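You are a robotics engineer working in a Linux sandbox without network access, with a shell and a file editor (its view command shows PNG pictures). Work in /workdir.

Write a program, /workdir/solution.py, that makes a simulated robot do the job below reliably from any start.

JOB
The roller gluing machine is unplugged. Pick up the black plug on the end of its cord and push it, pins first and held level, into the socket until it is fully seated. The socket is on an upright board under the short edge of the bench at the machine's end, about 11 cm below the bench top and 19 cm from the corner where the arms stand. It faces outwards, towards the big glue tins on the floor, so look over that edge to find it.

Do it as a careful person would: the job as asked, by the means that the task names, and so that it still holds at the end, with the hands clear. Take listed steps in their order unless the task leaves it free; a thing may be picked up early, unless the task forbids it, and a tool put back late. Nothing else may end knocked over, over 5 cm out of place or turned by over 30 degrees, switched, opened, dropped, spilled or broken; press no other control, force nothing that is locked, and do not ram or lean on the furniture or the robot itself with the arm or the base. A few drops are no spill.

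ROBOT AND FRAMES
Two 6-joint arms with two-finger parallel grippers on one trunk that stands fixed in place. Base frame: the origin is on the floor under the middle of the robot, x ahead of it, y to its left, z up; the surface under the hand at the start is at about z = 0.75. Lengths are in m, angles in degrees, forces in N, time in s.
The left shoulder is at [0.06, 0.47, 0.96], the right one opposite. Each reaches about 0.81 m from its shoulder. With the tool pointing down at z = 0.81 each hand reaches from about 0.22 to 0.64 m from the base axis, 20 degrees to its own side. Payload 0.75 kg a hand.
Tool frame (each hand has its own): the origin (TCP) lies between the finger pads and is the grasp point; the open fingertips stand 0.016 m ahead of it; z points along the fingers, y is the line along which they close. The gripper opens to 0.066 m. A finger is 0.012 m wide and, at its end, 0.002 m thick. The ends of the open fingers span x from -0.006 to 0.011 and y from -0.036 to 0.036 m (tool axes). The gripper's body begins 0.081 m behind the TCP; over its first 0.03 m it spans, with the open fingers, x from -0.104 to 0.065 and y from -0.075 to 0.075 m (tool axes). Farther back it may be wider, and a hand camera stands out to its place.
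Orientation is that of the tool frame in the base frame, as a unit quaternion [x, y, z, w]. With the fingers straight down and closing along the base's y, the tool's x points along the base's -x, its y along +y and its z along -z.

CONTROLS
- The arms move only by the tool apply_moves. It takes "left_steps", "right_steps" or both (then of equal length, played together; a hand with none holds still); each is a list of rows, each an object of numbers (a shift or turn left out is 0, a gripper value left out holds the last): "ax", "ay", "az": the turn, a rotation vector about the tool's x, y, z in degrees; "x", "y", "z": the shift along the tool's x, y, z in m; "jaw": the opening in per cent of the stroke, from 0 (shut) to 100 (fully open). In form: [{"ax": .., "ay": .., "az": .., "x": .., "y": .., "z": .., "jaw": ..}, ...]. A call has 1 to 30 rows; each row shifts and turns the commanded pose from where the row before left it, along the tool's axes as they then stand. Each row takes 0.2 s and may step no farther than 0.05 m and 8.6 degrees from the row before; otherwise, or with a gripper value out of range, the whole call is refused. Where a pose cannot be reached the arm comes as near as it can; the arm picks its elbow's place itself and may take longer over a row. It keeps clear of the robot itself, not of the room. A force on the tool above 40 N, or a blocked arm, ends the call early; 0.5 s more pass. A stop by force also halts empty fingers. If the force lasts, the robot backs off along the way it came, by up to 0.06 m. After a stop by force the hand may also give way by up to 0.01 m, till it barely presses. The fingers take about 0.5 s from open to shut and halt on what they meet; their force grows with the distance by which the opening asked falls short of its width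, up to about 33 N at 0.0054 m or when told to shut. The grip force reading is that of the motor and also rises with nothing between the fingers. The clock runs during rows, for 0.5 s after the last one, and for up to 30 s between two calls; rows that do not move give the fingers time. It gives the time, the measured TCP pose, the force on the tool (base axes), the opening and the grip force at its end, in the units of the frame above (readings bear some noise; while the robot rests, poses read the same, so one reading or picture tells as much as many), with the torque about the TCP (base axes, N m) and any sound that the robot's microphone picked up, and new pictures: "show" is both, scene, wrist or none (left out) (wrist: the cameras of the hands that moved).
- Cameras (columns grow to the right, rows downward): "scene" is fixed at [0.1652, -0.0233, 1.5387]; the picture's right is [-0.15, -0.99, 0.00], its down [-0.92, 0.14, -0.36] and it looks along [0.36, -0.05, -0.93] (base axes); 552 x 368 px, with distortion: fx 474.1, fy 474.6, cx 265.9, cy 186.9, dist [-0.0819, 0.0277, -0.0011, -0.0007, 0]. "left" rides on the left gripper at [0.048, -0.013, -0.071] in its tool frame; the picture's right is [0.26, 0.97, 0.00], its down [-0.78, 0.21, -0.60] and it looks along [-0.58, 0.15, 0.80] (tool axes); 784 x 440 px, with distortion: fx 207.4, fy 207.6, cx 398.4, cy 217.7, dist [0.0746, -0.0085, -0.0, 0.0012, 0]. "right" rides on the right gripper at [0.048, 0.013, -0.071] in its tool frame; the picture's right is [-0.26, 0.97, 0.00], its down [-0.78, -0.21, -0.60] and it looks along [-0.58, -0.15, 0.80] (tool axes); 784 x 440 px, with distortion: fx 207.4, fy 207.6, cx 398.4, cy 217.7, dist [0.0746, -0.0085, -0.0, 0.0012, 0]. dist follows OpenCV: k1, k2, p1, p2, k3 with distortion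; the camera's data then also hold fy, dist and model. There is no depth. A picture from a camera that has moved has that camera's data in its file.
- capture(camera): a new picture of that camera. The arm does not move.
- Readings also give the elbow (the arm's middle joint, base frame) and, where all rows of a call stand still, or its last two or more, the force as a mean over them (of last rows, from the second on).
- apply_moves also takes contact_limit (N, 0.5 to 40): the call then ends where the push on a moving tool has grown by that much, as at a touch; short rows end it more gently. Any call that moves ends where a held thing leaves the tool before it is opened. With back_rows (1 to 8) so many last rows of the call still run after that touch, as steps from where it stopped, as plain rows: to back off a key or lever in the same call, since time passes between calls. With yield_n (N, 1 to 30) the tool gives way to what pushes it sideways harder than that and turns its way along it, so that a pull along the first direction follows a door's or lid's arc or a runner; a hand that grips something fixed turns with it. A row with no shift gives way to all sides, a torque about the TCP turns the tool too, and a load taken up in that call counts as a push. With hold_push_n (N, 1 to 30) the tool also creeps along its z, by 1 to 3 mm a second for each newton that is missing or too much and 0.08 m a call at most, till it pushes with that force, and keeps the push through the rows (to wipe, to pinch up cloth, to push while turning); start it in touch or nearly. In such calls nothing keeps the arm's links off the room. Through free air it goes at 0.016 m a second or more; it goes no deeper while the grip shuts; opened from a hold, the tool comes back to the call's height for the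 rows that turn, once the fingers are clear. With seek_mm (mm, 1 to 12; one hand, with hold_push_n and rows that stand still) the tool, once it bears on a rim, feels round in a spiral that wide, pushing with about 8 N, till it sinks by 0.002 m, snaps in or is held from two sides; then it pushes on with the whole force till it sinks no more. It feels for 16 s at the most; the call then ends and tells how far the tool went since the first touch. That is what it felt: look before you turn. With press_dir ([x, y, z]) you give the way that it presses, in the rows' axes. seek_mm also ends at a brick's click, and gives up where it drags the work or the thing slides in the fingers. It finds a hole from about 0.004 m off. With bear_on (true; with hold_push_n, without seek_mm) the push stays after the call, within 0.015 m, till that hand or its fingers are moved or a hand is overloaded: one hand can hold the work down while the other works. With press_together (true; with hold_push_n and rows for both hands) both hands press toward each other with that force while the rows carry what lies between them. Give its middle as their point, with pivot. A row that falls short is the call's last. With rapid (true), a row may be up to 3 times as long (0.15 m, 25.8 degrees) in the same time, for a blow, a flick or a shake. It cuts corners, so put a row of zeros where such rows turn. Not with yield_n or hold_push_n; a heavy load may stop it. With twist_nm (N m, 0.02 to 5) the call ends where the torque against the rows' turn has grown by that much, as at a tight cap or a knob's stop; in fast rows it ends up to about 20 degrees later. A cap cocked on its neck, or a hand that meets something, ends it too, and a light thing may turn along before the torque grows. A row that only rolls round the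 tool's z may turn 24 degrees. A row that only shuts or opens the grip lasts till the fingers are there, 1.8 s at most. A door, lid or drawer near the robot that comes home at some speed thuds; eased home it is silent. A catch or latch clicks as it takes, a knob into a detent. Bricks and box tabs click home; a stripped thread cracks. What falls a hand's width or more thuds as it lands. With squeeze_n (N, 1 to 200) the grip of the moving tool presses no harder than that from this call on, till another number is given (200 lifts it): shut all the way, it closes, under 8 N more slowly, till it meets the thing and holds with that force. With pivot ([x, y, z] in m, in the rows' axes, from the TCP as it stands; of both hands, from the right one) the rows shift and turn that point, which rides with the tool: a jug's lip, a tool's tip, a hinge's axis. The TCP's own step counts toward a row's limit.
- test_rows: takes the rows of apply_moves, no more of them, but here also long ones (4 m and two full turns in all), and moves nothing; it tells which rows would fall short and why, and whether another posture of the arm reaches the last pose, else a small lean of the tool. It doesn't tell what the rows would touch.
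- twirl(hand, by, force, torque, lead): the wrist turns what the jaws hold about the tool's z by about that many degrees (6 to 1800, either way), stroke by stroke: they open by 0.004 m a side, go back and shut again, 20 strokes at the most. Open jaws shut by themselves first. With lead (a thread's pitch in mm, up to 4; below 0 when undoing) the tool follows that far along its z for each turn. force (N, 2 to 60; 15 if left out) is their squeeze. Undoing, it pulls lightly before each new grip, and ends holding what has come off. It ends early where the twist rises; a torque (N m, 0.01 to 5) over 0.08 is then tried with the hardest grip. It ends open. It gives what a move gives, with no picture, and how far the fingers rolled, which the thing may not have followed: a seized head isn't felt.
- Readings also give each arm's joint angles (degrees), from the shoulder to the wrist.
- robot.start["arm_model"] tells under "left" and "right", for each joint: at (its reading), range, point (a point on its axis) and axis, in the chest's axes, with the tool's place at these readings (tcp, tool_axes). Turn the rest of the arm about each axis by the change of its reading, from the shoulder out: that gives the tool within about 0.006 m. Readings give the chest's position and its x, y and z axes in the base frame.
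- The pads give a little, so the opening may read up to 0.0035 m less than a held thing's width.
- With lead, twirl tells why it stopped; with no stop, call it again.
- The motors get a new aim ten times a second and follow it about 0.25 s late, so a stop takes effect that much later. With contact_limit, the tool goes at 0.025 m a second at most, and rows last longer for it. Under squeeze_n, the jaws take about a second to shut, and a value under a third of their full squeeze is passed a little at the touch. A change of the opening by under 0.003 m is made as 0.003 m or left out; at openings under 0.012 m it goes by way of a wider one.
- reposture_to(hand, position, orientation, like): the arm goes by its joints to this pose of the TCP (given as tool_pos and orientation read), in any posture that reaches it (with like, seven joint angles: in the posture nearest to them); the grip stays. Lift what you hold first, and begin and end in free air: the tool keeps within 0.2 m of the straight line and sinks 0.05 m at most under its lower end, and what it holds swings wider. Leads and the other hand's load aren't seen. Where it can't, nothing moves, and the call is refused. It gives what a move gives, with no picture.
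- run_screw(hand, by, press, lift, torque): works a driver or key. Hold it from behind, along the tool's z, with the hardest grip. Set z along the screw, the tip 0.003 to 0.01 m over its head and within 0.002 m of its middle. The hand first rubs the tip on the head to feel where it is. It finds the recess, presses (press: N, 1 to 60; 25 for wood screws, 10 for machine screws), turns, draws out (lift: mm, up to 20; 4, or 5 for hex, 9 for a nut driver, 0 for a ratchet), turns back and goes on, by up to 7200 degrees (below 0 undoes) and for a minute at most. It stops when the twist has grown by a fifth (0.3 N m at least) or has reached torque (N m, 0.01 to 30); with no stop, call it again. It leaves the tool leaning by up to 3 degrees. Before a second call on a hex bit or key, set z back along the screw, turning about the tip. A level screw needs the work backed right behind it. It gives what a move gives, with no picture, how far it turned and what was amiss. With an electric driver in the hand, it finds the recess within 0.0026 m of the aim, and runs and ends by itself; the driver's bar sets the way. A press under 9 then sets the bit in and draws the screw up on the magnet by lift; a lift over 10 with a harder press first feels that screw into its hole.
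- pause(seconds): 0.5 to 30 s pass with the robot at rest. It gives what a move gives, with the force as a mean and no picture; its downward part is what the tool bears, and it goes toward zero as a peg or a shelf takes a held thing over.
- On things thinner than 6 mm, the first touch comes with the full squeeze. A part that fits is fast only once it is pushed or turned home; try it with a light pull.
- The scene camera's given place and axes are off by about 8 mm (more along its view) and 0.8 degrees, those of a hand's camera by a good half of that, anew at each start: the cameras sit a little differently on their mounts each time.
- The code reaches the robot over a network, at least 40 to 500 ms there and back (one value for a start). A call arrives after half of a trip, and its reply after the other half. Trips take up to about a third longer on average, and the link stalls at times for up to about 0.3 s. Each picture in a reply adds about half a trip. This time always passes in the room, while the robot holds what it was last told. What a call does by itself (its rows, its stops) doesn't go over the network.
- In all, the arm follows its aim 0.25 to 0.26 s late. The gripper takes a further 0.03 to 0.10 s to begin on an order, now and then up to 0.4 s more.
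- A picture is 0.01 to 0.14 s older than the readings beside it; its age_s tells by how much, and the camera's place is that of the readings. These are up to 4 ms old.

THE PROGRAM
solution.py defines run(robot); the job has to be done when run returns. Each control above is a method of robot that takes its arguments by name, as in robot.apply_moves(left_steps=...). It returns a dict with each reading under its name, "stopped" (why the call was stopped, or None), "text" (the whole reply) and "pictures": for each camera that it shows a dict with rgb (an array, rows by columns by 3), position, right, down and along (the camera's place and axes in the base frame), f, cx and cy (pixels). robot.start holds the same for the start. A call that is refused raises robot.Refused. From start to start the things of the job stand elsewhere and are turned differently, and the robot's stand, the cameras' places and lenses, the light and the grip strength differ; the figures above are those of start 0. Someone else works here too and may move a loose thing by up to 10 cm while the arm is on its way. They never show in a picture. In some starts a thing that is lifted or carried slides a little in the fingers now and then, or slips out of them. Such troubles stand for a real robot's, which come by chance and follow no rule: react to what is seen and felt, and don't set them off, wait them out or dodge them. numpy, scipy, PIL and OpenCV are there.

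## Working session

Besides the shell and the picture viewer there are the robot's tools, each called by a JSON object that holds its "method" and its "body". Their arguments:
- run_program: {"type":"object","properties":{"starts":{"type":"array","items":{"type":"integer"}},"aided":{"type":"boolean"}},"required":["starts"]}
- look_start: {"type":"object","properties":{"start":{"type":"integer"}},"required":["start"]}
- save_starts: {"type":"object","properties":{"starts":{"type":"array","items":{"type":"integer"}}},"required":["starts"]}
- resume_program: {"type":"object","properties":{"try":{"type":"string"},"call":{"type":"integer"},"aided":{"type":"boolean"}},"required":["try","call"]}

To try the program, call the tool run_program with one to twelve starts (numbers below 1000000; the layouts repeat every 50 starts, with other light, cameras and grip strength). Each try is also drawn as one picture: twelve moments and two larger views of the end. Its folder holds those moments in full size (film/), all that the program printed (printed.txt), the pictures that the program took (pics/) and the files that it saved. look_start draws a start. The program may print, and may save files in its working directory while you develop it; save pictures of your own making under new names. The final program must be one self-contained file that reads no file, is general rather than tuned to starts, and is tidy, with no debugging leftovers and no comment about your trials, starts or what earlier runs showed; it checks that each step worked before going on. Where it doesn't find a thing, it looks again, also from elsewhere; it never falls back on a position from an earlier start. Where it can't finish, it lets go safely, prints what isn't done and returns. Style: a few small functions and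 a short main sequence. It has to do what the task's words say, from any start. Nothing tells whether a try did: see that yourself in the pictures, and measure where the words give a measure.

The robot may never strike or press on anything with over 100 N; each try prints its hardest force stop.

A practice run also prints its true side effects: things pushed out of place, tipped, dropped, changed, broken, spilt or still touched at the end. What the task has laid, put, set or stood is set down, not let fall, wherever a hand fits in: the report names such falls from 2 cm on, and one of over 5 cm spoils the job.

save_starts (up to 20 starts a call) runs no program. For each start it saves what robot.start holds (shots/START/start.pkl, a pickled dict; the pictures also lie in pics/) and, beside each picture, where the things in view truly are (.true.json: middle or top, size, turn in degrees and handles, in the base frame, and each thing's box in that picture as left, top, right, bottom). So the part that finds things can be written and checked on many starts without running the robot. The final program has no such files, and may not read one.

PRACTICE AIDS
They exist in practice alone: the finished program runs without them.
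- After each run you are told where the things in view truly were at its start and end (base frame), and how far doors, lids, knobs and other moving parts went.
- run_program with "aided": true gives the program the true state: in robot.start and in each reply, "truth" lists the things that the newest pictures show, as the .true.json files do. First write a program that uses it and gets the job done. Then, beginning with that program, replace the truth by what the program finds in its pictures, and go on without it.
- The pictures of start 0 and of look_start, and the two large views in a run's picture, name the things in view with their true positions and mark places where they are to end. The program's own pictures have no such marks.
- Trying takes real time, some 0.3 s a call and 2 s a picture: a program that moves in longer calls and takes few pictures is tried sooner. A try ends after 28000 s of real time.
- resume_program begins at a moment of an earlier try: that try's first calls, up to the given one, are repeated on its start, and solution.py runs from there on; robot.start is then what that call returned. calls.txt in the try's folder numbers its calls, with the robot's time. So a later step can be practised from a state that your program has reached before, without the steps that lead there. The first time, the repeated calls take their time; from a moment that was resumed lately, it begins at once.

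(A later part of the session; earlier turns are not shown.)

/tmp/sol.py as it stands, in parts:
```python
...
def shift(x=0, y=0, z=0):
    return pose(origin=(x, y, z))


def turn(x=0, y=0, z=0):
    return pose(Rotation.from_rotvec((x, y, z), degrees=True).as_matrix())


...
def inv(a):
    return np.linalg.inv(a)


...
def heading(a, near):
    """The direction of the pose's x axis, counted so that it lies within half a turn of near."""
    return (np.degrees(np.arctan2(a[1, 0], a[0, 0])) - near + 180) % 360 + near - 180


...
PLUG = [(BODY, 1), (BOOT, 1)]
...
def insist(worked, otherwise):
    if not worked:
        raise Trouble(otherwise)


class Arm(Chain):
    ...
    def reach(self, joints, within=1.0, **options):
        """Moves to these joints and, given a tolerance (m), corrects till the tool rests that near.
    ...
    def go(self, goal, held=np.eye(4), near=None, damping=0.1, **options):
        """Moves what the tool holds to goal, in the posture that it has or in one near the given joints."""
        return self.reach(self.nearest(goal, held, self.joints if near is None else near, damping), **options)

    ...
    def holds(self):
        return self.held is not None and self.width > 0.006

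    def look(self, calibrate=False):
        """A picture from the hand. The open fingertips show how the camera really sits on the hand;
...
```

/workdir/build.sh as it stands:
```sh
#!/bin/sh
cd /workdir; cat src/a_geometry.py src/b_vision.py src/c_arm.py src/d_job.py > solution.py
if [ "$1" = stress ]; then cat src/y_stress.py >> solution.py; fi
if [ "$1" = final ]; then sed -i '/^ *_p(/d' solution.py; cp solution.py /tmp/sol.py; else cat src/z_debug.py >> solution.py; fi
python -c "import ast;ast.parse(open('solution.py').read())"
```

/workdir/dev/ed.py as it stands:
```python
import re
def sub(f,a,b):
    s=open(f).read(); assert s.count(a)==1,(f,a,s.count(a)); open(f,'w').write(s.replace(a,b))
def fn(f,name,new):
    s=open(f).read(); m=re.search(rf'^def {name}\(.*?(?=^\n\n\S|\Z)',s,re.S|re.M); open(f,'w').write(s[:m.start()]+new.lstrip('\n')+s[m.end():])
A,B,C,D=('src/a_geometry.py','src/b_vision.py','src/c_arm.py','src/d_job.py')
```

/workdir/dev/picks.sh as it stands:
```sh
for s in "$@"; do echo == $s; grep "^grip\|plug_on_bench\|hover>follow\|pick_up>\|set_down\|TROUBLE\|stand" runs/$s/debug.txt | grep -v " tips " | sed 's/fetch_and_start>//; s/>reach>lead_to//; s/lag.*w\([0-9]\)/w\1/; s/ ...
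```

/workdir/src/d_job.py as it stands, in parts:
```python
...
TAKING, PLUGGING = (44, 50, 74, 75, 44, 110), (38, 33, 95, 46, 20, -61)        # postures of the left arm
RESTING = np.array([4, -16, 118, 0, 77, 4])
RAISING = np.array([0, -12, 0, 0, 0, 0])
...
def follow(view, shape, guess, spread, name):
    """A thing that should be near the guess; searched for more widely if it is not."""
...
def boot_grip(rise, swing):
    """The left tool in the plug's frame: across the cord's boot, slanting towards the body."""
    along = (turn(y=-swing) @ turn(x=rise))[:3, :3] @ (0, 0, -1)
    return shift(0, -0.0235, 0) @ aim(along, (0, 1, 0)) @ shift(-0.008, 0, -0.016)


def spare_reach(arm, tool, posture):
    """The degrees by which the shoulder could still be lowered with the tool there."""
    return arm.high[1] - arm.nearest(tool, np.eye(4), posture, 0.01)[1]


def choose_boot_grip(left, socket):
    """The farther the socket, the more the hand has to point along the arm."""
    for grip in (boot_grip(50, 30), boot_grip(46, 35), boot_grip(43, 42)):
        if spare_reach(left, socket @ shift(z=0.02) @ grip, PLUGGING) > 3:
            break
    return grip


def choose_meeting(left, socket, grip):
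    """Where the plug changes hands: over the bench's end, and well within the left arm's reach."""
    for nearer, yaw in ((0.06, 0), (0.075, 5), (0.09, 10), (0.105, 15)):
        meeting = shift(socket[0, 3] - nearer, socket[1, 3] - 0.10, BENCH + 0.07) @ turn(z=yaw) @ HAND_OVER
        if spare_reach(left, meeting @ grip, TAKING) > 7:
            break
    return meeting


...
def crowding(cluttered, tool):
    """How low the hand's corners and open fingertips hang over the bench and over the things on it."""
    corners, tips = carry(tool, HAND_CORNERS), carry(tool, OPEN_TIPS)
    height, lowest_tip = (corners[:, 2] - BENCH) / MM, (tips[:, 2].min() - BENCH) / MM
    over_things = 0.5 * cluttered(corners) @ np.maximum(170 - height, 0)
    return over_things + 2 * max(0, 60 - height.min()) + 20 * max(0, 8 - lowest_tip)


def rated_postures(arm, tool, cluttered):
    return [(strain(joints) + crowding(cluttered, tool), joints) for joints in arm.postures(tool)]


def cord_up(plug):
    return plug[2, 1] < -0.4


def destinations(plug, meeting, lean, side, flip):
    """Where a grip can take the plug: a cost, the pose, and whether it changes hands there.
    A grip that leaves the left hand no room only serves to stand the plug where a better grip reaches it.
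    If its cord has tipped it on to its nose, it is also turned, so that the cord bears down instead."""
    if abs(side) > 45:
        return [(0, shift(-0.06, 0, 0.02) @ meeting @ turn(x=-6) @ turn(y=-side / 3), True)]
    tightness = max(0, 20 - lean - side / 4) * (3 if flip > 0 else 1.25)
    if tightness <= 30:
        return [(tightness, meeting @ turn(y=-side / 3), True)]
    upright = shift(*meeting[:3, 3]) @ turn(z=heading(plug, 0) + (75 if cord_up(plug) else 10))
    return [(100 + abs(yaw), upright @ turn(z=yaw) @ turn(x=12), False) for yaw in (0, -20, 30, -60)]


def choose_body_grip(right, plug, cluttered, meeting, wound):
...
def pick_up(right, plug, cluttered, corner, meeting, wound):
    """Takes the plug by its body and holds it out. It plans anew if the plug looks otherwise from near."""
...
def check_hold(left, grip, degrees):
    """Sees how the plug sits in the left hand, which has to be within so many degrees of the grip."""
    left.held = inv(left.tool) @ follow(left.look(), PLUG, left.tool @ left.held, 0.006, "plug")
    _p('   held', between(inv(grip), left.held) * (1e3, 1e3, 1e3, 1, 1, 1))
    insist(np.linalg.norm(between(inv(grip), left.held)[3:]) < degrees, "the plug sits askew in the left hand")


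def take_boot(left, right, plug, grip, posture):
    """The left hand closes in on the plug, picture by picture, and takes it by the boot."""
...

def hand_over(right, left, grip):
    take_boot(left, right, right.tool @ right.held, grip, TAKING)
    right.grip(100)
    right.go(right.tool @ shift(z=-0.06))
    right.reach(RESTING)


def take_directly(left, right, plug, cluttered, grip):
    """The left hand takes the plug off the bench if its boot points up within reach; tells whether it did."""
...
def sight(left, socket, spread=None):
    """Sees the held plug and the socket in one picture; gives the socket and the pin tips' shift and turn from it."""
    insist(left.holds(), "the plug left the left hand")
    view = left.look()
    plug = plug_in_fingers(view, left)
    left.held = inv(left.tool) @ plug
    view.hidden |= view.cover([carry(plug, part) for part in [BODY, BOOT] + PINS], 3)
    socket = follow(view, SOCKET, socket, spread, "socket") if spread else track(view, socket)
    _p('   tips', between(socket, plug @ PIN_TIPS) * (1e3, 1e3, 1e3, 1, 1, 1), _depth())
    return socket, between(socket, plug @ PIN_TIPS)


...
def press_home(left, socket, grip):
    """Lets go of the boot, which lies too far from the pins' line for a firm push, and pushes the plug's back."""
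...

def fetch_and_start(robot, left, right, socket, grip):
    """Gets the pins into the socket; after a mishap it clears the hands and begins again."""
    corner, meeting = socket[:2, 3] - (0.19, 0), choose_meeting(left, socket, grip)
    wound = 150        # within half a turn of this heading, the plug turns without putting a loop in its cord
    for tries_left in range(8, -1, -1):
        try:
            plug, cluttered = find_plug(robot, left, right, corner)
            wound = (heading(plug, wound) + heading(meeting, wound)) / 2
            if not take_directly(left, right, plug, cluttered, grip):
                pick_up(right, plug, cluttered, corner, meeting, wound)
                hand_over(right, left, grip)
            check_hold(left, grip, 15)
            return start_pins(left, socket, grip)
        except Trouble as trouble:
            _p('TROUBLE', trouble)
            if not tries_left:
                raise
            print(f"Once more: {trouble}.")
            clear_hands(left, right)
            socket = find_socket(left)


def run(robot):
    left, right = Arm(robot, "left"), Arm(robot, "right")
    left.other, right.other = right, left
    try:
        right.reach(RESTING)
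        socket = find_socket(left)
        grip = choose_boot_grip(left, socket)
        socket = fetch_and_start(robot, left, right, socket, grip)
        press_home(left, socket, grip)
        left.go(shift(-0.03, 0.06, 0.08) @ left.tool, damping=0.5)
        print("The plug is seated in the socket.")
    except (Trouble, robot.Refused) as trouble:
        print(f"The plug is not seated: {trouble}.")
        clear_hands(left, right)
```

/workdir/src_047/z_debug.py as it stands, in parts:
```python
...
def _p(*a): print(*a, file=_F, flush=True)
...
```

```bash
cd /workdir && for s in 3 53; do grep -n "take_dir\|check_hold\| boot \|held \|TROUBLE\|!!\|^grip\|pick_up\|set_down" runs/049_start$s/debug.txt | grep -v " tips " | sed 's/fetch_and_start>//; s/take_directly>//; s/>reach>lead_to//; s/lag.*w\([0-9]\)/w\1/; s/{.*//; s/  */ /g; s/\([0-9]\)\.[0-9]*\([] ]\)/\1\2/2g' | cut -c1-160; done
```

```text
13: c7 reach>lead_to right p[ 330.1 -450 1004] q[ 3 -16 118 0 76 3] w66 F[12 1 3] 
14: c8 reach>lead_to left p[487.4 160 847] q[15 44 93 87 68 66] w66 F[10 -2 -8] 
15: c10 reach>lead_to left p[435.2 -93 938] q[ 58 53 33 -9 63 -57] w66 F[-17 26 -5] 
16: c11 take_boot>go left p[402.1 -60 876] q[ 60 50 46 -10 64 -56] w66 F[ 16 -27 -1] 
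18:c12 t43 #10 take_boot>plug_on_offer plug 0.82 at [449 -53 772] [-52 -44 2] d [-5 1 9 3 3 0] (3.8s) 
19: c13 take_boot>go left p[414.8 -57 846] q[ 59 57 39 -11 68 -59] w66 F[-16 25 -0] 
20:c14 t50 #11 take_boot>plug_on_offer plug 0.81 at [449 -53 773] [-52 -44 3] d [ 0 -0 -0 -0 0 0 ] (0.3s) 
21: c15 take_boot>go left p[423. -63 822] q[ 59 62 34 -11 68 -60] w30 F[-15 26 1] 
22:c16 t52 #12 take_boot>plug_on_offer plug 0.80 at [449 -53 773] [-53 -45 2] d [ 0 -0 0 -1 -0 -0] (0.2s) 
23: c17 take_boot>go left p[428.6 -67 807] q[ 58 64 34 -9 65 -61] w30 F[-9 13 3] 
24: c18 take_boot>go left p[427.8 -66 805] q[ 58 64 33 -9 65 -61] w30 F[-5 10 1] 
25: c19 take_boot>go left p[428.8 -69 809 ] q[ 58 64 33 -9 65 -61] w30 F[ 10 -17 -4 ] 
26: c20 take_boot>go left p[428.4 -69 805] q[ 58 64 33 -9 64 -61] w30 F[ 20 -31 -4] 
27: c21 take_boot>go left p[427.4 -67 804] q[ 58 64 33 -9 65 -61] w30 F[ 9 -17 -7] 
28:c22 t59 #13 take_boot>plug_on_offer plug 0.80 at [448 -54 773] [-51 -45 3] d [ 0 -0 -0 0 -0 1] (0.3s) 
29: boot [ 1.3 -0 0 -0 -1 1 ]
30: c23 take_boot>take>grip left p[426.9 -67 807 ] q[ 58 64 33 -9 66 -61] w9 F[-1 3 -2 ] 
31:c24 t62 #14 check_hold>follow plug 0.85 at [447 -52 775] [-51 -44 2 ] d [-0 0 -0 0 -1 -0] (0.1s) 
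32: held [-0.9 -0 -0 1 -1 1]
33: !! 25 start_pins>drive stopped in row 4 (left hand): the held thing left the tool; the commanded pose is now the measured one None []
37:c28 t71 #15 start_pins>check_hold>follow plug 0.15 at [488 68 867] [-121 -82 -119 ] d [-4 1 -0 1 2 -0] (0.1s) 
38:c28 t71 #16 start_pins>check_hold>follow plug 0.32 at [481 73 893] [ 40 -87 41] d [ -8 -25 1 7 0 7] (1.3s) 
39:TROUBLE the plug is not where it should be
59: c42 reach>lead_to right p[ 331.3 -449 1002] q[ 4 -16 118 0 76 3] w66 F[12 1 1] 
60: c43 reach>lead_to left p[485.1 159 837] q[15 46 93 87 69 66] w66 F[10 -1 -9] 
61: c45 reach>lead_to left p[ 429.2 -102 937] q[ 58 52 36 -6 58 -66] w66 F[-15 26 -3] 
62: c46 take_boot>go left p[397.2 -65 869] q[ 59 50 49 -6 60 -66] w66 F[ 15 -24 -4] 
64:c47 t124 #27 take_boot>plug_on_offer plug 0.81 at [445 -68 772] [-60 -44 2] d [-5 -0 8 2 3 1] (5.4s) 
65: c48 take_boot>go left p[406.8 -70 845] q[ 59 57 38 -9 66 -68] w66 F[-14 26 0] 
66:c49 t133 #28 take_boot>plug_on_offer plug 0.81 at [445 -68 773] [-61 -44 2] d [-0 -0 -0 -0 0 -0] (0.3s) 
67: c50 take_boot>go left p[414. -77 823] q[ 59 62 34 -8 66 -69] w30 F[-16 25 1] 
68:c51 t136 #29 take_boot>plug_on_offer plug 0.80 at [444 -69 773] [-61 -44 2] d [ 0 -0 0 -0 0 -0] (0.3s) 
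69: c52 take_boot>go left p[420.3 -79 804] q[ 59 66 29 -8 66 -70] w30 F[-17 26 2] 
70: c53 take_boot>go left p[421.7 -81 802 ] q[ 59 67 28 -8 66 -70] w30 F[ 5 -9 1] 
71: c54 take_boot>go left p[421.5 -81 801] q[ 59 66 29 -8 65 -70] w30 F[ 18 -31 -4] 
72: c55 take_boot>go left p[420.7 -79 803] q[ 59 66 30 -8 65 -70] w30 F[ 12 -21 -5] 
73: c56 take_boot>go left p[420.4 -79 804] q[ 59 66 29 -8 67 -70] w30 F[-16 27 2] 
74:c57 t143 #30 take_boot>plug_on_offer plug 0.79 at [445 -69 773] [-60 -45 3 ] d [ 0 0 0 -0 -0 0] (0.2s) 
75: boot [ 0. -2 0 -0 0 1]
76: c58 take_boot>go left p[421.7 -80 804] q[ 58 67 27 -7 67 -70] w30 F[-16 26 2] 
77: c59 take_boot>go left p[421.8 -80 804] q[ 58 67 27 -7 68 -70] w30 F[-16 27 1] 
78: c60 take_boot>go left p[422.4 -80 805] q[ 58 68 25 -7 68 -70] w30 F[-15 25 1] 
79:c61 t147 #31 take_boot>plug_on_offer plug 0.79 at [445 -69 773] [-59 -44 3] d [-0 0 -0 0 0 0] (0.4s) 
80: boot [ 0.8 0 -0 -0 -0 0]
81: c62 take_boot>take>grip left p[423.6 -81 805] q[ 58 68 26 -7 68 -69] w9 F[ 7 -12 6] 
82:c63 t151 #32 check_hold>follow plug 0.86 at [446 -68 773] [-57 -44 1] d [-1 0 0 0 -3 1] (0.2s) 
83: held [-1.9 0 -0 0 -3 2]
86:c66 t158 #33 start_pins>check_hold>follow plug 0.74 at [495 64 873] [-116 -83 -118] d [ 1 0 -0 2 -2 -0] (0.2s) 
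87: held [-1.1 1 0 3 -6 2]
172: !! 103 press_home>push>press>drive None snap []
14: c7 reach>lead_to right p[ 328.4 -448 1003] q[ 3 -16 118 1 76 3] w65 F[13 1 2] 
15: c8 reach>lead_to left p[489.2 161 848] q[15 44 93 87 69 66] w65 F[ 7 -2 -8] 
16: c10 reach>lead_to left p[436.8 -91 941] q[ 58 50 40 -11 57 -57] w65 F[-8 15 -0] 
17: c11 take_boot>go left p[401.1 -57 872] q[ 60 48 52 -11 59 -56] w65 F[ 15 -25 -3] 
19:c12 t39 #11 take_boot>plug_on_offer plug 0.81 at [448 -53 772] [-51 -43 3] d [-5 0 5 2 4 3 ] (4.8s) 
20: c13 take_boot>go left p[416.1 -61 844] q[ 59 59 35 -12 70 -59] w65 F[-16 25 -0] 
21:c14 t46 #12 take_boot>plug_on_offer plug 0.81 at [448 -53 773] [-52 -44 3] d [-0 -1 0 -1 0 -0] (0.3s) 
22: c15 take_boot>go left p[422.1 -65 824 ] q[ 59 62 33 -10 68 -61] w30 F[-16 25 1] 
23:c16 t48 #13 take_boot>plug_on_offer plug 0.79 at [448 -54 773] [-52 -44 3] d [ 0 -0 0 -0 0 0] (0.2s) 
24: c17 take_boot>go left p[427.9 -69 807] q[ 58 66 28 -10 68 -61] w30 F[-16 25 1] 
25: c18 take_boot>go left p[428.7 -69 804] q[ 58 66 29 -10 68 -62] w30 F[-1 4 -6] 
26: c19 take_boot>go left p[427.3 -70 805] q[ 58 66 28 -10 68 -62] w30 F[ 2 -0 -8] 
27: c20 take_boot>go left p[428.4 -73 815] q[ 58 66 28 -10 68 -62 ] w30 F[ 19 -31 -5] 
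28: c21 take_boot>go left p[428.4 -73 815] q[ 58 66 28 -10 68 -62 ] w30 F[ 19 -31 -4] 
29:c22 t54 #14 take_boot>plug_on_offer plug 0.80 at [447 -58 773] [-53 -46 3] d [ 2 -3 -1 -1 -0 -0] (0.4s) 
30: boot [ 0.8 5 -7 -1 0 0]
31: c23 take_boot>go left p[423.5 -68 802] q[ 58 66 29 -9 69 -62] w30 F[ 8 -17 5 ] 
32: c24 take_boot>go left p[427. -72 804] q[ 58 67 26 -8 69 -62] w30 F[-2 2 2] 
33: c25 take_boot>go left p[428. -77 816] q[ 58 67 25 -8 70 -62] w30 F[-2 5 -6] 
34: c26 take_boot>go left p[427.1 -77 817] q[ 58 67 24 -8 70 -62] w30 F[-0 2 -5] 
35: c27 take_boot>go left p[429.2 -77 819] q[ 58 67 25 -8 69 -62] w30 F[ 17 -30 -4] 
36:c28 t61 #15 take_boot>plug_on_offer plug 0.79 at [448 -65 773] [-57 -47 3] d [ 6 -2 -2 -1 2 -2] (0.2s) 
37: boot [ 1.8 6 -11 -1 1 -3]
38: c29 take_boot>go left p[429.5 -83 812] q[ 58 69 22 -6 69 -67] w30 F[-13 20 2] 
39: c30 take_boot>go left p[430.1 -80 816] q[ 57 68 22 -6 70 -67] w30 F[ 4 -8 -7] 
40: c31 take_boot>go left p[428.8 -82 820] q[ 58 69 21 -6 71 -67] w30 F[ 11 -15 -4 ] 
41: c32 take_boot>go left p[429.1 -83 823] q[ 58 68 21 -6 71 -67] w30 F[ 1 -1 -5] 
42: c33 take_boot>go left p[429.1 -83 823] q[ 58 68 21 -6 71 -67] w30 F[-3 6 -5] 
43:c34 t67 #16 take_boot>plug_on_offer plug 0.81 at [460 -61 778] [-56 -30 1] d [ 2 4 12 17 -2 1] (0.2s) 
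44: boot [ 0.5 10 -19 5 -16 -3]
45: c35 take_boot>go left p[431.7 -84 814] q[ 63 69 23 -25 68 -59] w30 F[-5 12 3] 
46: c36 take_boot>go left p[434.6 -83 816] q[ 62 69 25 -25 67 -59] w30 F[ 15 -30 -4] 
47: c37 take_boot>go left p[432. -84 817] q[ 63 69 24 -25 68 -59] w30 F[-1 3 3] 
48: c38 take_boot>go left p[432. -83 812] q[ 63 70 23 -25 69 -59] w30 F[-13 25 2] 
49: c39 take_boot>go left p[433. -83 811] q[ 62 70 24 -25 68 -59] w30 F[ 14 -30 -5] 
50:c40 t74 #17 take_boot>plug_on_offer plug 0.15 at [462 -58 780 ] [-65 -20 -9] d [-1 2 2 8 -6 -8] (0.2s) 
51:c40 t74 #18 take_boot>plug_on_offer>follow plug 0.17 at [478 -56 763] [-57 -30 -4 ] d [ 6 23 -4 -0 -5 -0] (0.4s) 
52:c40 t74 #19 take_boot>plug_on_offer>follow plug 0.26 at [481 -55 748] [-74 -40 -11] d [ 6 33 -15 -12 -2 -13] (3.5s) 
53:TROUBLE the plug is not where it should be
74: c54 reach>lead_to right p[ 332.2 -448 1004] q[ 4 -15 117 0 77 3] w65 F[13 1 2] 
75: c55 reach>lead_to left p[487.5 155 861] q[15 42 94 88 68 66] w65 F[ 1 0 -7] 
76: c57 reach>lead_to left p[487.2 -66 945] q[ 54 51 36 -11 57 -59] w65 F[-17 25 -3] 
77: c58 take_boot>go left p[447.3 -39 870] q[ 56 49 51 -12 56 -57] w65 F[ 17 -23 -4 ] 
79:c59 t127 #31 take_boot>plug_on_offer plug 0.82 at [495 -31 772] [-50 -44 2] d [-5 -0 5 -0 5 3] (6.2s) 
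80: c60 take_boot>go left p[457.1 -41 849] q[ 55 61 31 -10 71 -63] w65 F[-18 26 -0] 
81:c61 t136 #32 take_boot>plug_on_offer plug 0.80 at [495 -31 772] [-50 -45 3] d [ 0 -0 -0 -0 0 -0] (0.7s) 
82: c62 take_boot>go left p[467.8 -45 823] q[ 54 70 18 -9 75 -64] w30 F[-11 15 2] 
83:c63 t138 #33 take_boot>plug_on_offer plug 0.79 at [495 -31 773 ] [-50 -45 4] d [-0 -0 0 -0 0 0] (0.4s) 
84: c64 take_boot>go left p[476.3 -51 822 ] q[ 53 70 19 -8 72 -65] w30 F[-8 11 -0] 
85: c65 take_boot>go left p[478.7 -53 833] q[ 53 70 16 -8 73 -65] w30 F[-9 12 2] 
86: c66 take_boot>go left p[478.4 -53 828] q[ 53 70 18 -8 72 -65] w30 F[-0 2 -1] 
87: c67 take_boot>go left p[478.4 -53 828] q[ 53 70 18 -8 72 -65] w30 F[-2 3 -1] 
88: c68 take_boot>go left p[478.4 -53 828] q[ 53 70 18 -8 72 -65] w30 F[-2 3 -1] 
89:c69 t144 #34 take_boot>plug_on_offer plug 0.80 at [496 -33 773] [-43 -44 3] d [ 2 -0 -0 -0 -5 5 ] (0.3s) 
90: boot [ -0.3 9 -22 -3 -4 6]
91: c70 take_boot>go left p[479.7 -56 822 ] q[ 54 69 20 -10 68 -57] w30 F[ 12 -17 -2] 
92: c71 take_boot>go left p[479. -57 821] q[ 54 70 18 -11 70 -58 ] w30 F[-11 16 2] 
93: c72 take_boot>go left p[480.9 -58 831] q[ 54 70 16 -11 71 -57] w30 F[-5 8 -1] 
94: c73 take_boot>go left p[481.7 -57 827 ] q[ 54 70 17 -11 70 -57] w30 F[ 9 -13 -3] 
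95: c74 take_boot>go left p[481.7 -57 826] q[ 54 70 17 -11 70 -57] w30 F[ 9 -14 -3] 
96:c75 t149 #35 take_boot>plug_on_offer plug 0.20 at [495 -32 770] [-63 -34 -17] d [ -0 2 -1 8 -8 -16] (0.3s) 
97:c75 t149 #36 take_boot>plug_on_offer>follow plug 0.29 at [521 -29 743] [-38 -42 6] d [16 36 -5 2 -1 4] (0.2s) 
98:c75 t149 #37 take_boot>plug_on_offer>follow plug 0.36 at [525 -28 734 ] [-33 -45 9] d [ 18 44 -10 -1 -0 6] (3.5s) 
99:TROUBLE the plug is not where it should be
120:grip lean -60 side -25 flip 1 [ 48.3 67 34 -13 63 162] [24 53 84 80 77 18] False
121: c89 pick_up right p[534.1 1 903] q[ 48 55 34 -13 64 162] w65 F[-15 -19 -0] 
122: c90 pick_up>hover>go right p[518.7 -13 818] q[ 48 64 31 -13 69 161] w65 F[-21 -25 0] 
124:c91 t198 #49 pick_up>plug_on_bench plug 0.77 at [522 -16 771] [-43 -49 -6] d [ 1 -0 4 -49 12 -38 ] (3.1s) 
125:c91 t198 #50 pick_up>plug_on_bench plug 0.78 at [522 -16 771] [-44 -50 -7] d [ 1 -2 3 -2 -3 -2 ] (0.2s) 
126: c92 pick_up>hover>go right p[520.2 -15 796] q[ 49 68 28 -16 70 160] w65 F[-14 -17 3] 
128:c93 t204 #52 pick_up>follow plug 0.77 at [522 -15 772] [-42 -49 -3] d [-1 -0 1 0 3 1 ] (0.2s) 
129: c94 pick_up>go right p[520.4 -12 776 ] q[ 49 70 27 -14 68 161] w65 F[-21 -23 3] 
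130: c95 pick_up>go right p[521.4 -14 774] q[ 48 70 27 -14 68 161] w65 F[-13 -15 -0] 
131: c96 pick_up>take>grip right p[521.4 -14 773] q[ 48 70 28 -14 67 161] w41 F[5 7 1] 
132: c97 pick_up>go right p[520.9 -14 802] q[ 48 69 24 -13 73 160] w41 F[-1 -0 -9] 
133: c98 pick_up>carry_low right p[474.8 -38 821] q[ 40 57 44 17 74 113] w41 F[24 21 -6] 
134: c99 pick_up>carry_low right p[426.9 -63 822] q[32 52 64 48 76 66] w41 F[19 13 -9 ] 
135: c100 pick_up>carry_low right p[433.8 -90 875] q[24 46 84 80 77 18] w41 F[ 17 8 -10] 
136:TROUBLE the plug had to be stood up first
141: !! 105 clear_hands>set_down>go>drive stopped in row 13 (right hand): the force on the tool passed its limit at 40 N (the readings are from after the stop);
142: c105 clear_hands>set_down>go right p[442.3 -86 820] q[24 54 80 82 76 13] w41 F[-0 0 2] 
158:grip lean -60 side -0 flip -1 [43.9 53 62 -7 51 14] [ 24 48 89 82 72 -136] False
159: c115 pick_up right p[516.8 -58 895] q[44 40 63 -7 51 14] w65 F[-15 -15 -1] 
160: c116 pick_up>hover>go right p[498.2 -76 818] q[44 48 62 -7 56 13] w65 F[-14 -15 2] 
162:c117 t256 #63 pick_up>plug_on_bench plug 0.75 at [499 -78 771] [120 47 3] d [ 1 -0 4 25 51 113] (3.0s) 
163:c117 t256 #64 pick_up>plug_on_bench plug 0.75 at [499 -78 771] [-59 -46 -3] d [ 1 -2 4 -0 0 0] (0.2s) 
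164: c118 pick_up>hover>go right p[501. -77 791] q[43 51 60 -6 55 12] w65 F[-14 -13 3] 
166:c119 t261 #66 pick_up>follow plug 0.77 at [499 -76 771] [-61 -46 -4] d [-1 0 0 -0 0 -1 ] (0.1s) 
167: c120 pick_up>go right p[500.8 -75 770] q[43 54 60 -7 54 14] w65 F[-15 -15 3] 
168: c121 pick_up>go right p[502.4 -73 771] q[43 54 60 -7 53 14] w65 F[10 9 -7] 
169: c122 pick_up>go right p[502. -76 772] q[43 53 60 -7 54 14] w65 F[ 0 0 -9] 
170: c123 pick_up>go right p[503.2 -76 773] q[43 53 59 -7 54 14] w65 F[ 0 0 -6] 
171: c124 pick_up>go right p[505.7 -73 777] q[43 53 59 -7 54 14] w65 F[12 12 -7] 
172: c125 pick_up>take>grip right p[506.1 -73 777] q[43 53 59 -7 54 14] w35 F[10 10 -3 ] 
173: c126 pick_up>go right p[504.7 -76 812] q[43 50 59 -7 58 14 ] w35 F[-0 -0 -9] 
174: c127 pick_up>carry_low right p[448.5 -87 825] q[ 37 43 70 22 62 -35] w35 F[18 15 -7 ] 
175: c128 pick_up>carry_low right p[413.4 -86 825] q[ 31 44 79 52 67 -85] w35 F[2 2 2] 
176: c129 pick_up>carry_low right p[424.8 -94 839] q[ 24 47 89 82 72 -136] w35 F[3 1 3] 
177:TROUBLE the plug had to be stood up first
184: c136 clear_hands>set_down>go right p[426.5 -93 790] q[ 24 54 86 83 71 -141 ] w35 F[-13 -6 14] 
199:grip lean 10 side -0 flip -1 [46.7 65 34 -2 93 -2] [ 41 38 78 10 59 111] True
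200: c146 pick_up right p[455.5 -61 894] q[47 52 37 -3 92 -1] w65 F[-21 -22 -1] 
201: c147 pick_up>hover>go right p[441.7 -79 827] q[46 62 32 -3 98 -2] w65 F[-1 0 3] 
203:c148 t320 #76 pick_up>plug_on_bench plug 0.84 at [439 -86 781] [-40 2 2 ] d [ 3 0 4 3 0 -40 ] (2.6s) 
204:c148 t320 #77 pick_up>plug_on_bench plug 0.84 at [439 -86 781] [-40 0 -4] d [ 2 2 4 3 -1 0 ] (0.2s) 
205: c149 pick_up>hover>go right p[445.2 -82 798] q[46 61 40 -4 89 -1] w65 F[25 24 -5] 
207:c150 t325 #79 pick_up>follow plug 0.74 at [439 -85 782] [-40 -0 -3] d [-0 0 0 -0 0 0] (0.1s) 
208: c151 pick_up>go right p[444.8 -81 779] q[46 62 41 -4 86 -1] w65 F[-15 -17 3] 
209: c152 pick_up>go right p[444.2 -80 785] q[47 61 41 -4 87 -1] w65 F[ 0 -0 -7] 
210: c153 pick_up>go right p[446.1 -78 787] q[46 61 41 -4 87 -1] w65 F[ 3 3 -6] 
211: c154 pick_up>take>grip right p[446.7 -77 788] q[47 61 41 -4 87 -1] w35 F[ 5 5 -2] 
212: c155 pick_up>go right p[446.9 -79 825] q[47 59 39 -4 92 -2 ] w35 F[ 3 3 -8] 
213: c156 pick_up>carry_low right p[443.2 -82 826] q[45 51 52 -0 81 35] w35 F[21 22 -4] 
214: c157 pick_up>carry_low right p[436.6 -91 826] q[43 44 65 4 70 73] w35 F[18 18 -6] 
215: c158 pick_up>carry_low right p[ 425.3 -104 828] q[ 41 38 78 10 58 111] w35 F[15 14 -5] 
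229: boot [-3.3 -1 0 -0 -1 0 ]
236: boot [-0.5 0 -0 -0 -1 0]
241:c181 t366 #86 check_hold>follow plug 0.87 at [422 -91 827] [-165 -0 -0] d [-0 0 -0 -0 -6 -0] (0.3s) 
242: held [-0.8 1 0 0 -6 0]
245:c184 t374 #87 start_pins>check_hold>follow plug 0.73 at [490 70 865] [-122 -83 -122] d [-0 0 -0 0 -0 0] (0.1s) 
246: held [-0.4 1 0 1 -7 0]
350: !! 229 press_home>push>press>drive None snap []
```

View /workdir/runs/049_start53/film.png

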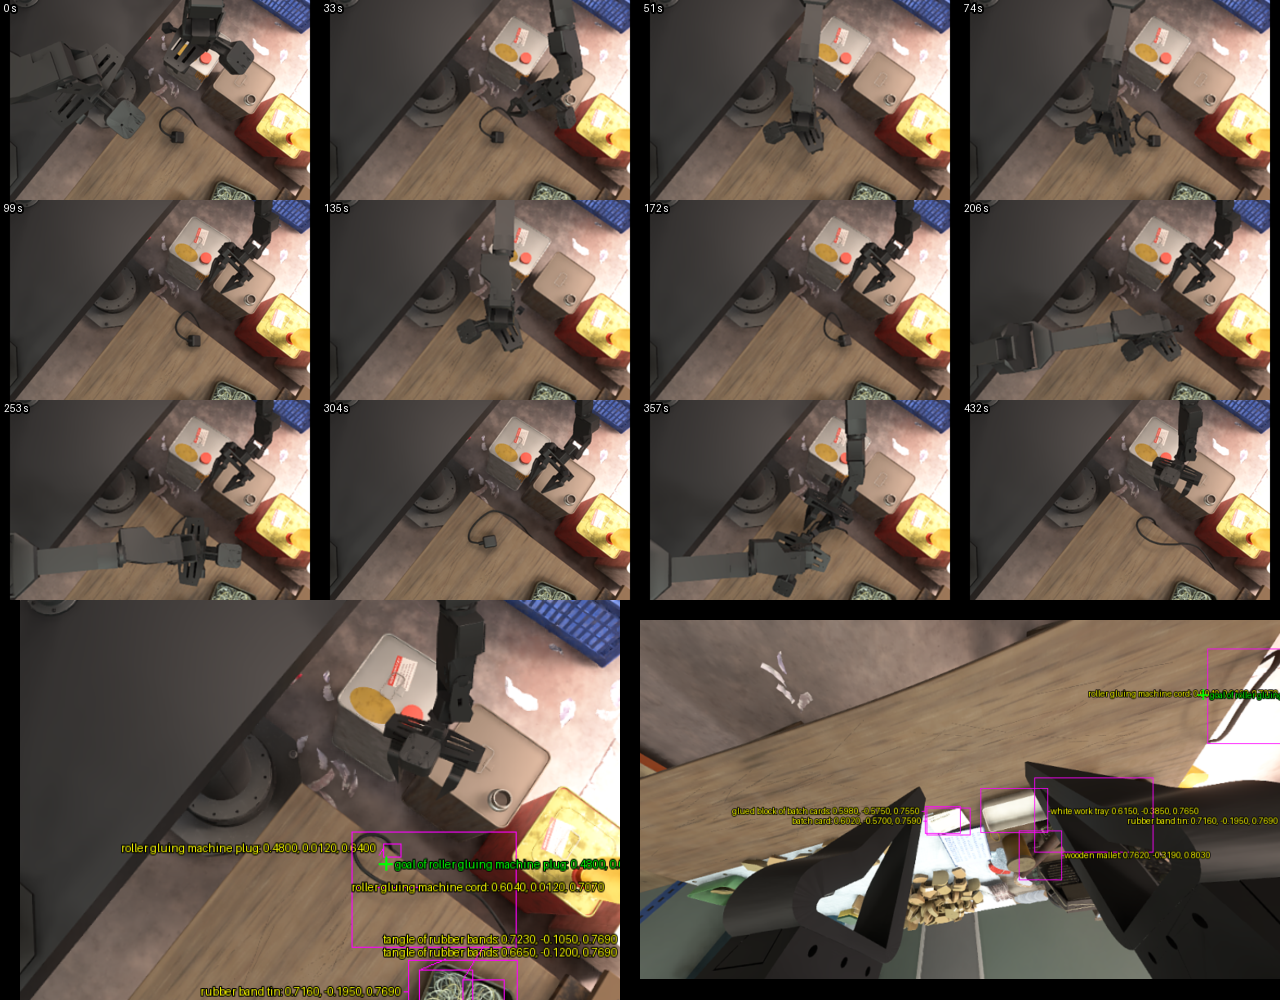

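```bash
cd /workdir && sed -n '15,49p' runs/049_start53/debug.txt | grep " left p" | sed 's/fetch_and_start>//; s/take_directly>//; s/>reach>lead_to//; s/{.*//; s/  */ /g; s/take_boot>go left//'; sed -n '15,30p' runs/049_start3/debug.txt | grep " left p" | sed 's/fetch_and_start>//; s/take_directly>//; s/>reach>lead_to//; s/{.*//; s/  */ /g; s/take_boot>go left//'; sed -n 18,22p runs/049_start53/calls.txt | cut -c1-600
```

```text
 c8 reach>lead_to left p[489.2 161.2 848.6] q[15.1 44.8 93.6 87.9 69.1 66.7] lag[-0.1 -1.8 0.3 -0.3 -0.5 -0.5] w65.9 F[ 7.3 -2.1 -8.8] 
 c10 reach>lead_to left p[436.8 -91.2 941.2] q[ 58.9 50. 40.1 -11.1 57.5 -57.2] lag[ 0.2 0.2 0.6 -0.4 -0.7 -0. ] w65.9 F[-8.9 15.2 -0.9] 
 c11  p[401.1 -57.7 872.3] q[ 60.3 48.7 52.1 -11.8 59.5 -56.4] lag[ 0.2 -2.6 1.3 0.1 -0.1 0.3] w65.9 F[ 15.7 -25. -3.6] 
 c13  p[416.1 -61. 844.4] q[ 59.7 59.6 35.7 -12. 70.3 -59.7] lag[-0.1 0. 0.5 0.1 -0.3 -0.2] w65.9 F[-16. 25.7 -0.3] 
 c15  p[422.1 -65.3 824. ] q[ 59. 62.6 33.5 -10.6 68.6 -61.5] lag[-0.2 -0.2 1.1 0. -1.1 0.1] w30.0 F[-16. 25.5 1.2] 
 c17  p[427.9 -69.6 807.3] q[ 58.7 66.6 28.8 -10.6 68.9 -61.8] lag[-0.2 -0.4 1.8 0.3 -1.4 -0. ] w30.0 F[-16.6 25.7 1.7] 
 c18  p[428.7 -69.5 804.5] q[ 58.5 66.7 29.1 -10.2 68.3 -62.2] lag[-0. -2.9 1.6 -0.1 -1.1 0.3] w30.0 F[-1.9 4.1 -6.8] 
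 c19  p[427.3 -70.4 805.9] q[ 58.6 66.7 28.9 -10.1 68.6 -62.1] lag[ 0.2 -3.3 1.9 -0.2 -1.3 0.3] w30.0 F[ 2.1 -0.5 -8.1] 
 c20  p[428.4 -73.4 815.4] q[ 58.8 66.2 28.2 -10.3 68.8 -62. ] lag[ 0.1 -3.3 2.7 -0. -1.6 0.1] w30.0 F[ 19.1 -31.3 -5.6] 
 c21  p[428.4 -73.4 815.3] q[ 58.8 66.2 28.2 -10.3 68.8 -62. ] lag[ 0.1 -3.3 2.7 -0. -1.6 0.1] w30.0 F[ 19.5 -31.4 -4.6] 
 c23  p[423.5 -68.6 802.6] q[ 58.6 66.8 29. -9.1 69.4 -62.4] lag[-0.3 -0. 1.9 0.3 -0.7 0. ] w30.3 F[ 8.8 -17.3 5. ] 
 c24  p[427. -72.7 804.7] q[ 58.4 67.7 26.9 -8.6 69.4 -62.8] lag[-0.1 -0.9 2. -0.2 -1.6 0.4] w30.0 F[-2.7 2.7 2.2] 
 c25  p[428. -77.2 816.7] q[ 58.6 67.6 25.1 -8.8 70.2 -62.6] lag[ 0.2 -3.9 3.9 -0. -2.3 0.2] w30.0 F[-2.4 5. -6.8] 
 c26  p[427.1 -77.6 817.3] q[ 58.7 67.8 24.6 -8.8 70.6 -62.6] lag[ 0.1 -4.2 4.4 -0. -2.8 0.2] w30.0 F[-0.7 2.7 -5.9] 
 c27  p[429.2 -77.6 819.7] q[ 58.5 67.1 25.6 -8.8 69.7 -62.7] lag[-0.2 -3.7 3.4 -0.1 -1.8 0.3] w30.0 F[ 17.8 -30.7 -4.5] 
 c29  p[429.5 -83.5 812.9] q[ 58. 69.4 22.3 -6.1 69.8 -67.3] lag[-0.3 -1.3 3.4 0. -2. -0.2] w30.0 F[-13.6 20.7 2.4] 
 c30  p[430.1 -80.7 816.8] q[ 57.8 68.8 22.8 -6.1 70.4 -67.7] lag[-0.1 -3.8 3. -0. -1.8 0.2] w30.0 F[ 4.6 -8.9 -7.7] 
 c31  p[428.8 -82.8 820.6] q[ 58. 69. 21.5 -6.1 71.2 -67.6] lag[ 0.1 -4.1 4.3 -0. -2.5 0.1] w30.0 F[ 11. -15.8 -4. ] 
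 c32  p[429.1 -83.8 823.8] q[ 58. 68.8 21.4 -6.1 71.2 -67.5] lag[ 0.1 -3.9 4.4 -0.1 -2.5 0.1] w30.0 F[ 1.8 -1.7 -5.6] 
 c33  p[429.1 -83.8 823.8] q[ 58. 68.8 21.4 -6.1 71.2 -67.5] lag[ 0.1 -3.9 4.4 -0.1 -2.5 0.1] w30.0 F[-3.1 6.1 -5.7] 
 c35  p[431.7 -84.8 814.9] q[ 63. 69.9 23.9 -25.3 68.7 -59.8] lag[ 0.1 -1.1 3.4 -0.6 -1.9 1.1] w30.0 F[-5.3 12.1 3.7] 
 c36  p[434.6 -83.6 816.7] q[ 62.8 69. 25.5 -25.7 67.5 -59.3] lag[-0.1 -2.8 1.7 -0.2 -0.7 0.7] w30.0 F[ 15.5 -30.7 -4.4] 
 c37  p[432. -84.2 817.5] q[ 63.1 69.4 24.5 -25.7 68.6 -59.2] lag[-0. -0.7 2.8 -0.2 -1.2 0.6] w30.0 F[-1.1 3.2 3.6] 
 c38  p[432. -83.6 812.2] q[ 63. 70.4 23.4 -25.6 69.1 -59.5] lag[-0.3 -1.5 3.9 -0.3 -2.1 0.9] w30.0 F[-13. 25. 2.7] 
 c39  p[433. -83.5 811.6] q[ 62.9 70.1 24.1 -25.3 68.4 -59.6] lag[-0.2 -3.6 3.2 -0.5 -1.6 0.9] w30.0 F[ 14.1 -30.7 -5.8] 
 c10 reach>lead_to left p[435.2 -93.3 938.5] q[ 58.8 53.5 33. -9.4 63.4 -57.4] lag[ 0.1 -0.1 1. -0.3 -1.1 -0.3] w66.0 F[-17.2 26.1 -5.3] 
 c11  p[402.1 -60.7 876.1] q[ 60.1 50.9 46.7 -10.2 64.2 -56.5] lag[ 0.1 -1.9 0.4 0.2 0.2 -0. ] w66.0 F[ 16.2 -27.5 -1.8] 
 c13  p[414.8 -57.4 846.4] q[ 59.4 57.3 39.8 -11.6 68. -59.6] lag[-0.1 0.3 0.4 -0.2 -0.7 0.1] w66.0 F[-16.3 25.3 -0.9] 
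 c15  p[423. -63.9 822.7] q[ 59. 62.4 34.2 -11.4 68.1 -60.7] lag[-0.1 -0. 0.9 0. -1.2 0.1] w30.0 F[-15.8 26.5 1.6] 
 c17  p[428.6 -67.4 807.9] q[ 58.3 64. 34. -9.8 65.2 -61.7] lag[-0.1 0.3 0.6 0. -0.9 0.2] w30.0 F[-9.4 13.5 3.4] 
 c18  p[427.8 -66.9 805.5] q[ 58.3 64.4 33.5 -9.8 65.8 -61.8] lag[ 0.2 -0. 1.1 0. -0.7 0.2] w30.0 F[-5.6 10.4 1.7] 
 c19  p[428.8 -69.7 809. ] q[ 58.4 64.4 33.1 -9.8 65.4 -61.9] lag[ 0.2 -2.2 1.3 -0. -1.1 0.3] w30.0 F[ 10.9 -17.8 -4. ] 
 c20  p[428.4 -69. 805.3] q[ 58.3 64.4 33.7 -9.7 64.9 -61.8] lag[ 0.2 -2.4 1.1 -0.1 -0.6 0.3] w30.0 F[ 20. -31. -4.9] 
 c21  p[427.4 -67.8 804.9] q[ 58.4 64.4 33.7 -9.7 65.4 -61.7] lag[ 0.2 -2.6 1.1 -0.1 -0.5 0.2] w30.0 F[ 9.8 -17.1 -7.4] 
 c23 take_boot>take>grip left p[426.9 -67. 807. ] q[ 58.4 64.4 33.3 -9.7 66.1 -61.7] lag[ 0.2 -2.5 1.5 -0.1 -1.3 0.2] w9.6 F[-1.4 3.2 -2. ] 
18 50.9 s apply_moves
19 51.7 s apply_moves
20 52.5 s apply_moves
21 53.2 s apply_moves
22 54.0 s apply_moves
```

```bash
cd /workdir && python - <<'E'
exec(open('dev/ed.py').read())
fn(D,'choose_boot_grip','''
def usable_boot_grips(left, socket):
    """The best grip first. The farther the socket, the more the hand has to point along the arm."""
    grips = [boot_grip(50, 30), boot_grip(46, 35), boot_grip(43, 42)]
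    return [grip for grip in grips[:-1] if spare_reach(left, socket @ shift(z=0.02) @ grip, PLUGGING) > 3] + grips[-1:]
''')
fn(D,'destinations','''
def destinations(plug, meeting, lean, side, flip):
    """Where a grip can take the plug: a cost, the pose, and whether it changes hands there.
    A grip that leaves the left hand no room only serves to put the plug where a better grip reaches it."""
    if abs(side) > 45:
        return [(0, shift(-0.06, 0, 0.02) @ meeting @ turn(x=-6) @ turn(y=-side / 3), True)]
    tightness = max(0, 20 - lean - side / 4) * (3 if flip > 0 else 1.25)
    if tightness <= 30:
        return [(tightness, meeting @ turn(y=-side / 3), True)]
    nearer = shift(*meeting[:3, 3] + (-0.04, 0.02, -0.02))
    stance = turn(z=-60) @ turn(x=-45) if cord_up(plug) else turn(z=heading(plug, 0) + 10) @ turn(x=12)
    return [(100 + abs(yaw), nearer @ turn(z=yaw) @ stance, False) for yaw in (0, -30, 30)]
''')
sub(D,"    return over_things + 2 * max(0, 60 - height.min()) + 20 * max(0, 8 - lowest_tip)","    return over_things + 2 * max(0, 60 - height.min()) + 20 * max(0, 30 - height.min(), 8 - lowest_tip)")
fn(D,'take_directly','''
def direct_grip(left, plug, cluttered, grips):
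    """If the plug's boot points up within the left hand's easy reach, a grip and a posture for it; else None."""
    for grip in grips if cord_up(plug) else ():
        for cost, posture in rated_postures(left, plug @ grip, cluttered):
            if cost < 40 and posture[2] > 42:
                return grip, posture
    return None


def fetch(left, right, plug, cluttered, corner, meeting, wound, grips):
    """Gets the plug into the left hand, as a rule by way of the right one; gives the grip."""
    direct = direct_grip(left, plug, cluttered, grips)
    grip, posture = direct or (grips[0], TAKING)
    _p('DIRECT', direct and direct[1])
    if direct:
        for arm, joints in ((right, RESTING), (left, left.joints + RAISING), (left, posture + RAISING)):
            insist(arm.reach(joints), "a hand met something")
        take_boot(left, right, plug, grip, posture)
    else:
        pick_up(right, plug, cluttered, corner, meeting, wound)
        take_boot(left, right, right.tool @ right.held, grip, posture)
        right.grip(100)
        right.go(right.tool @ shift(z=-0.06))
        right.reach(RESTING)
    check_hold(left, grip, 15)
    return grip
''')
sub(D,'''def hand_over(right, left, grip):
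    take_boot(left, right, right.tool @ right.held, grip, TAKING)
    right.grip(100)
    right.go(right.tool @ shift(z=-0.06))
    right.reach(RESTING)


''','')
sub(D,'''            if not take_directly(left, right, plug, cluttered, grip):
                pick_up(right, plug, cluttered, corner, meeting, wound)
                hand_over(right, left, grip)
            check_hold(left, grip, 15)
''','''            grip = fetch(left, right, plug, cluttered, corner, meeting, wound, grips)
''')
sub(D,"def fetch_and_start(robot, left, right, socket, grip):","def fetch_and_start(robot, left, right, socket, grips):")
sub(D,"choose_meeting(left, socket, grip)\n","choose_meeting(left, socket, grips[0])\n")
sub(D,'''        grip = choose_boot_grip(left, socket)
        socket = fetch_and_start(robot, left, right, socket, grip)
        press_home(left, socket, grip)
''','''        grips = usable_boot_grips(left, socket)
        socket = fetch_and_start(robot, left, right, socket, grips)
        press_home(left, socket, grips[0])
''')
sub(D,"the plug had to be stood up first","the plug had to be put within better reach")
sub(D,'''    left.held = inv(left.tool) @ follow(left.look(), PLUG, left.tool @ left.held, 0.006, "plug")
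''','''    insist(left.holds(), "the plug left the left hand")
    left.held = inv(left.tool) @ follow(left.look(), PLUG, left.tool @ left.held, 0.006, "plug")
''')
E
./build.sh
```

```text
(no output)
```

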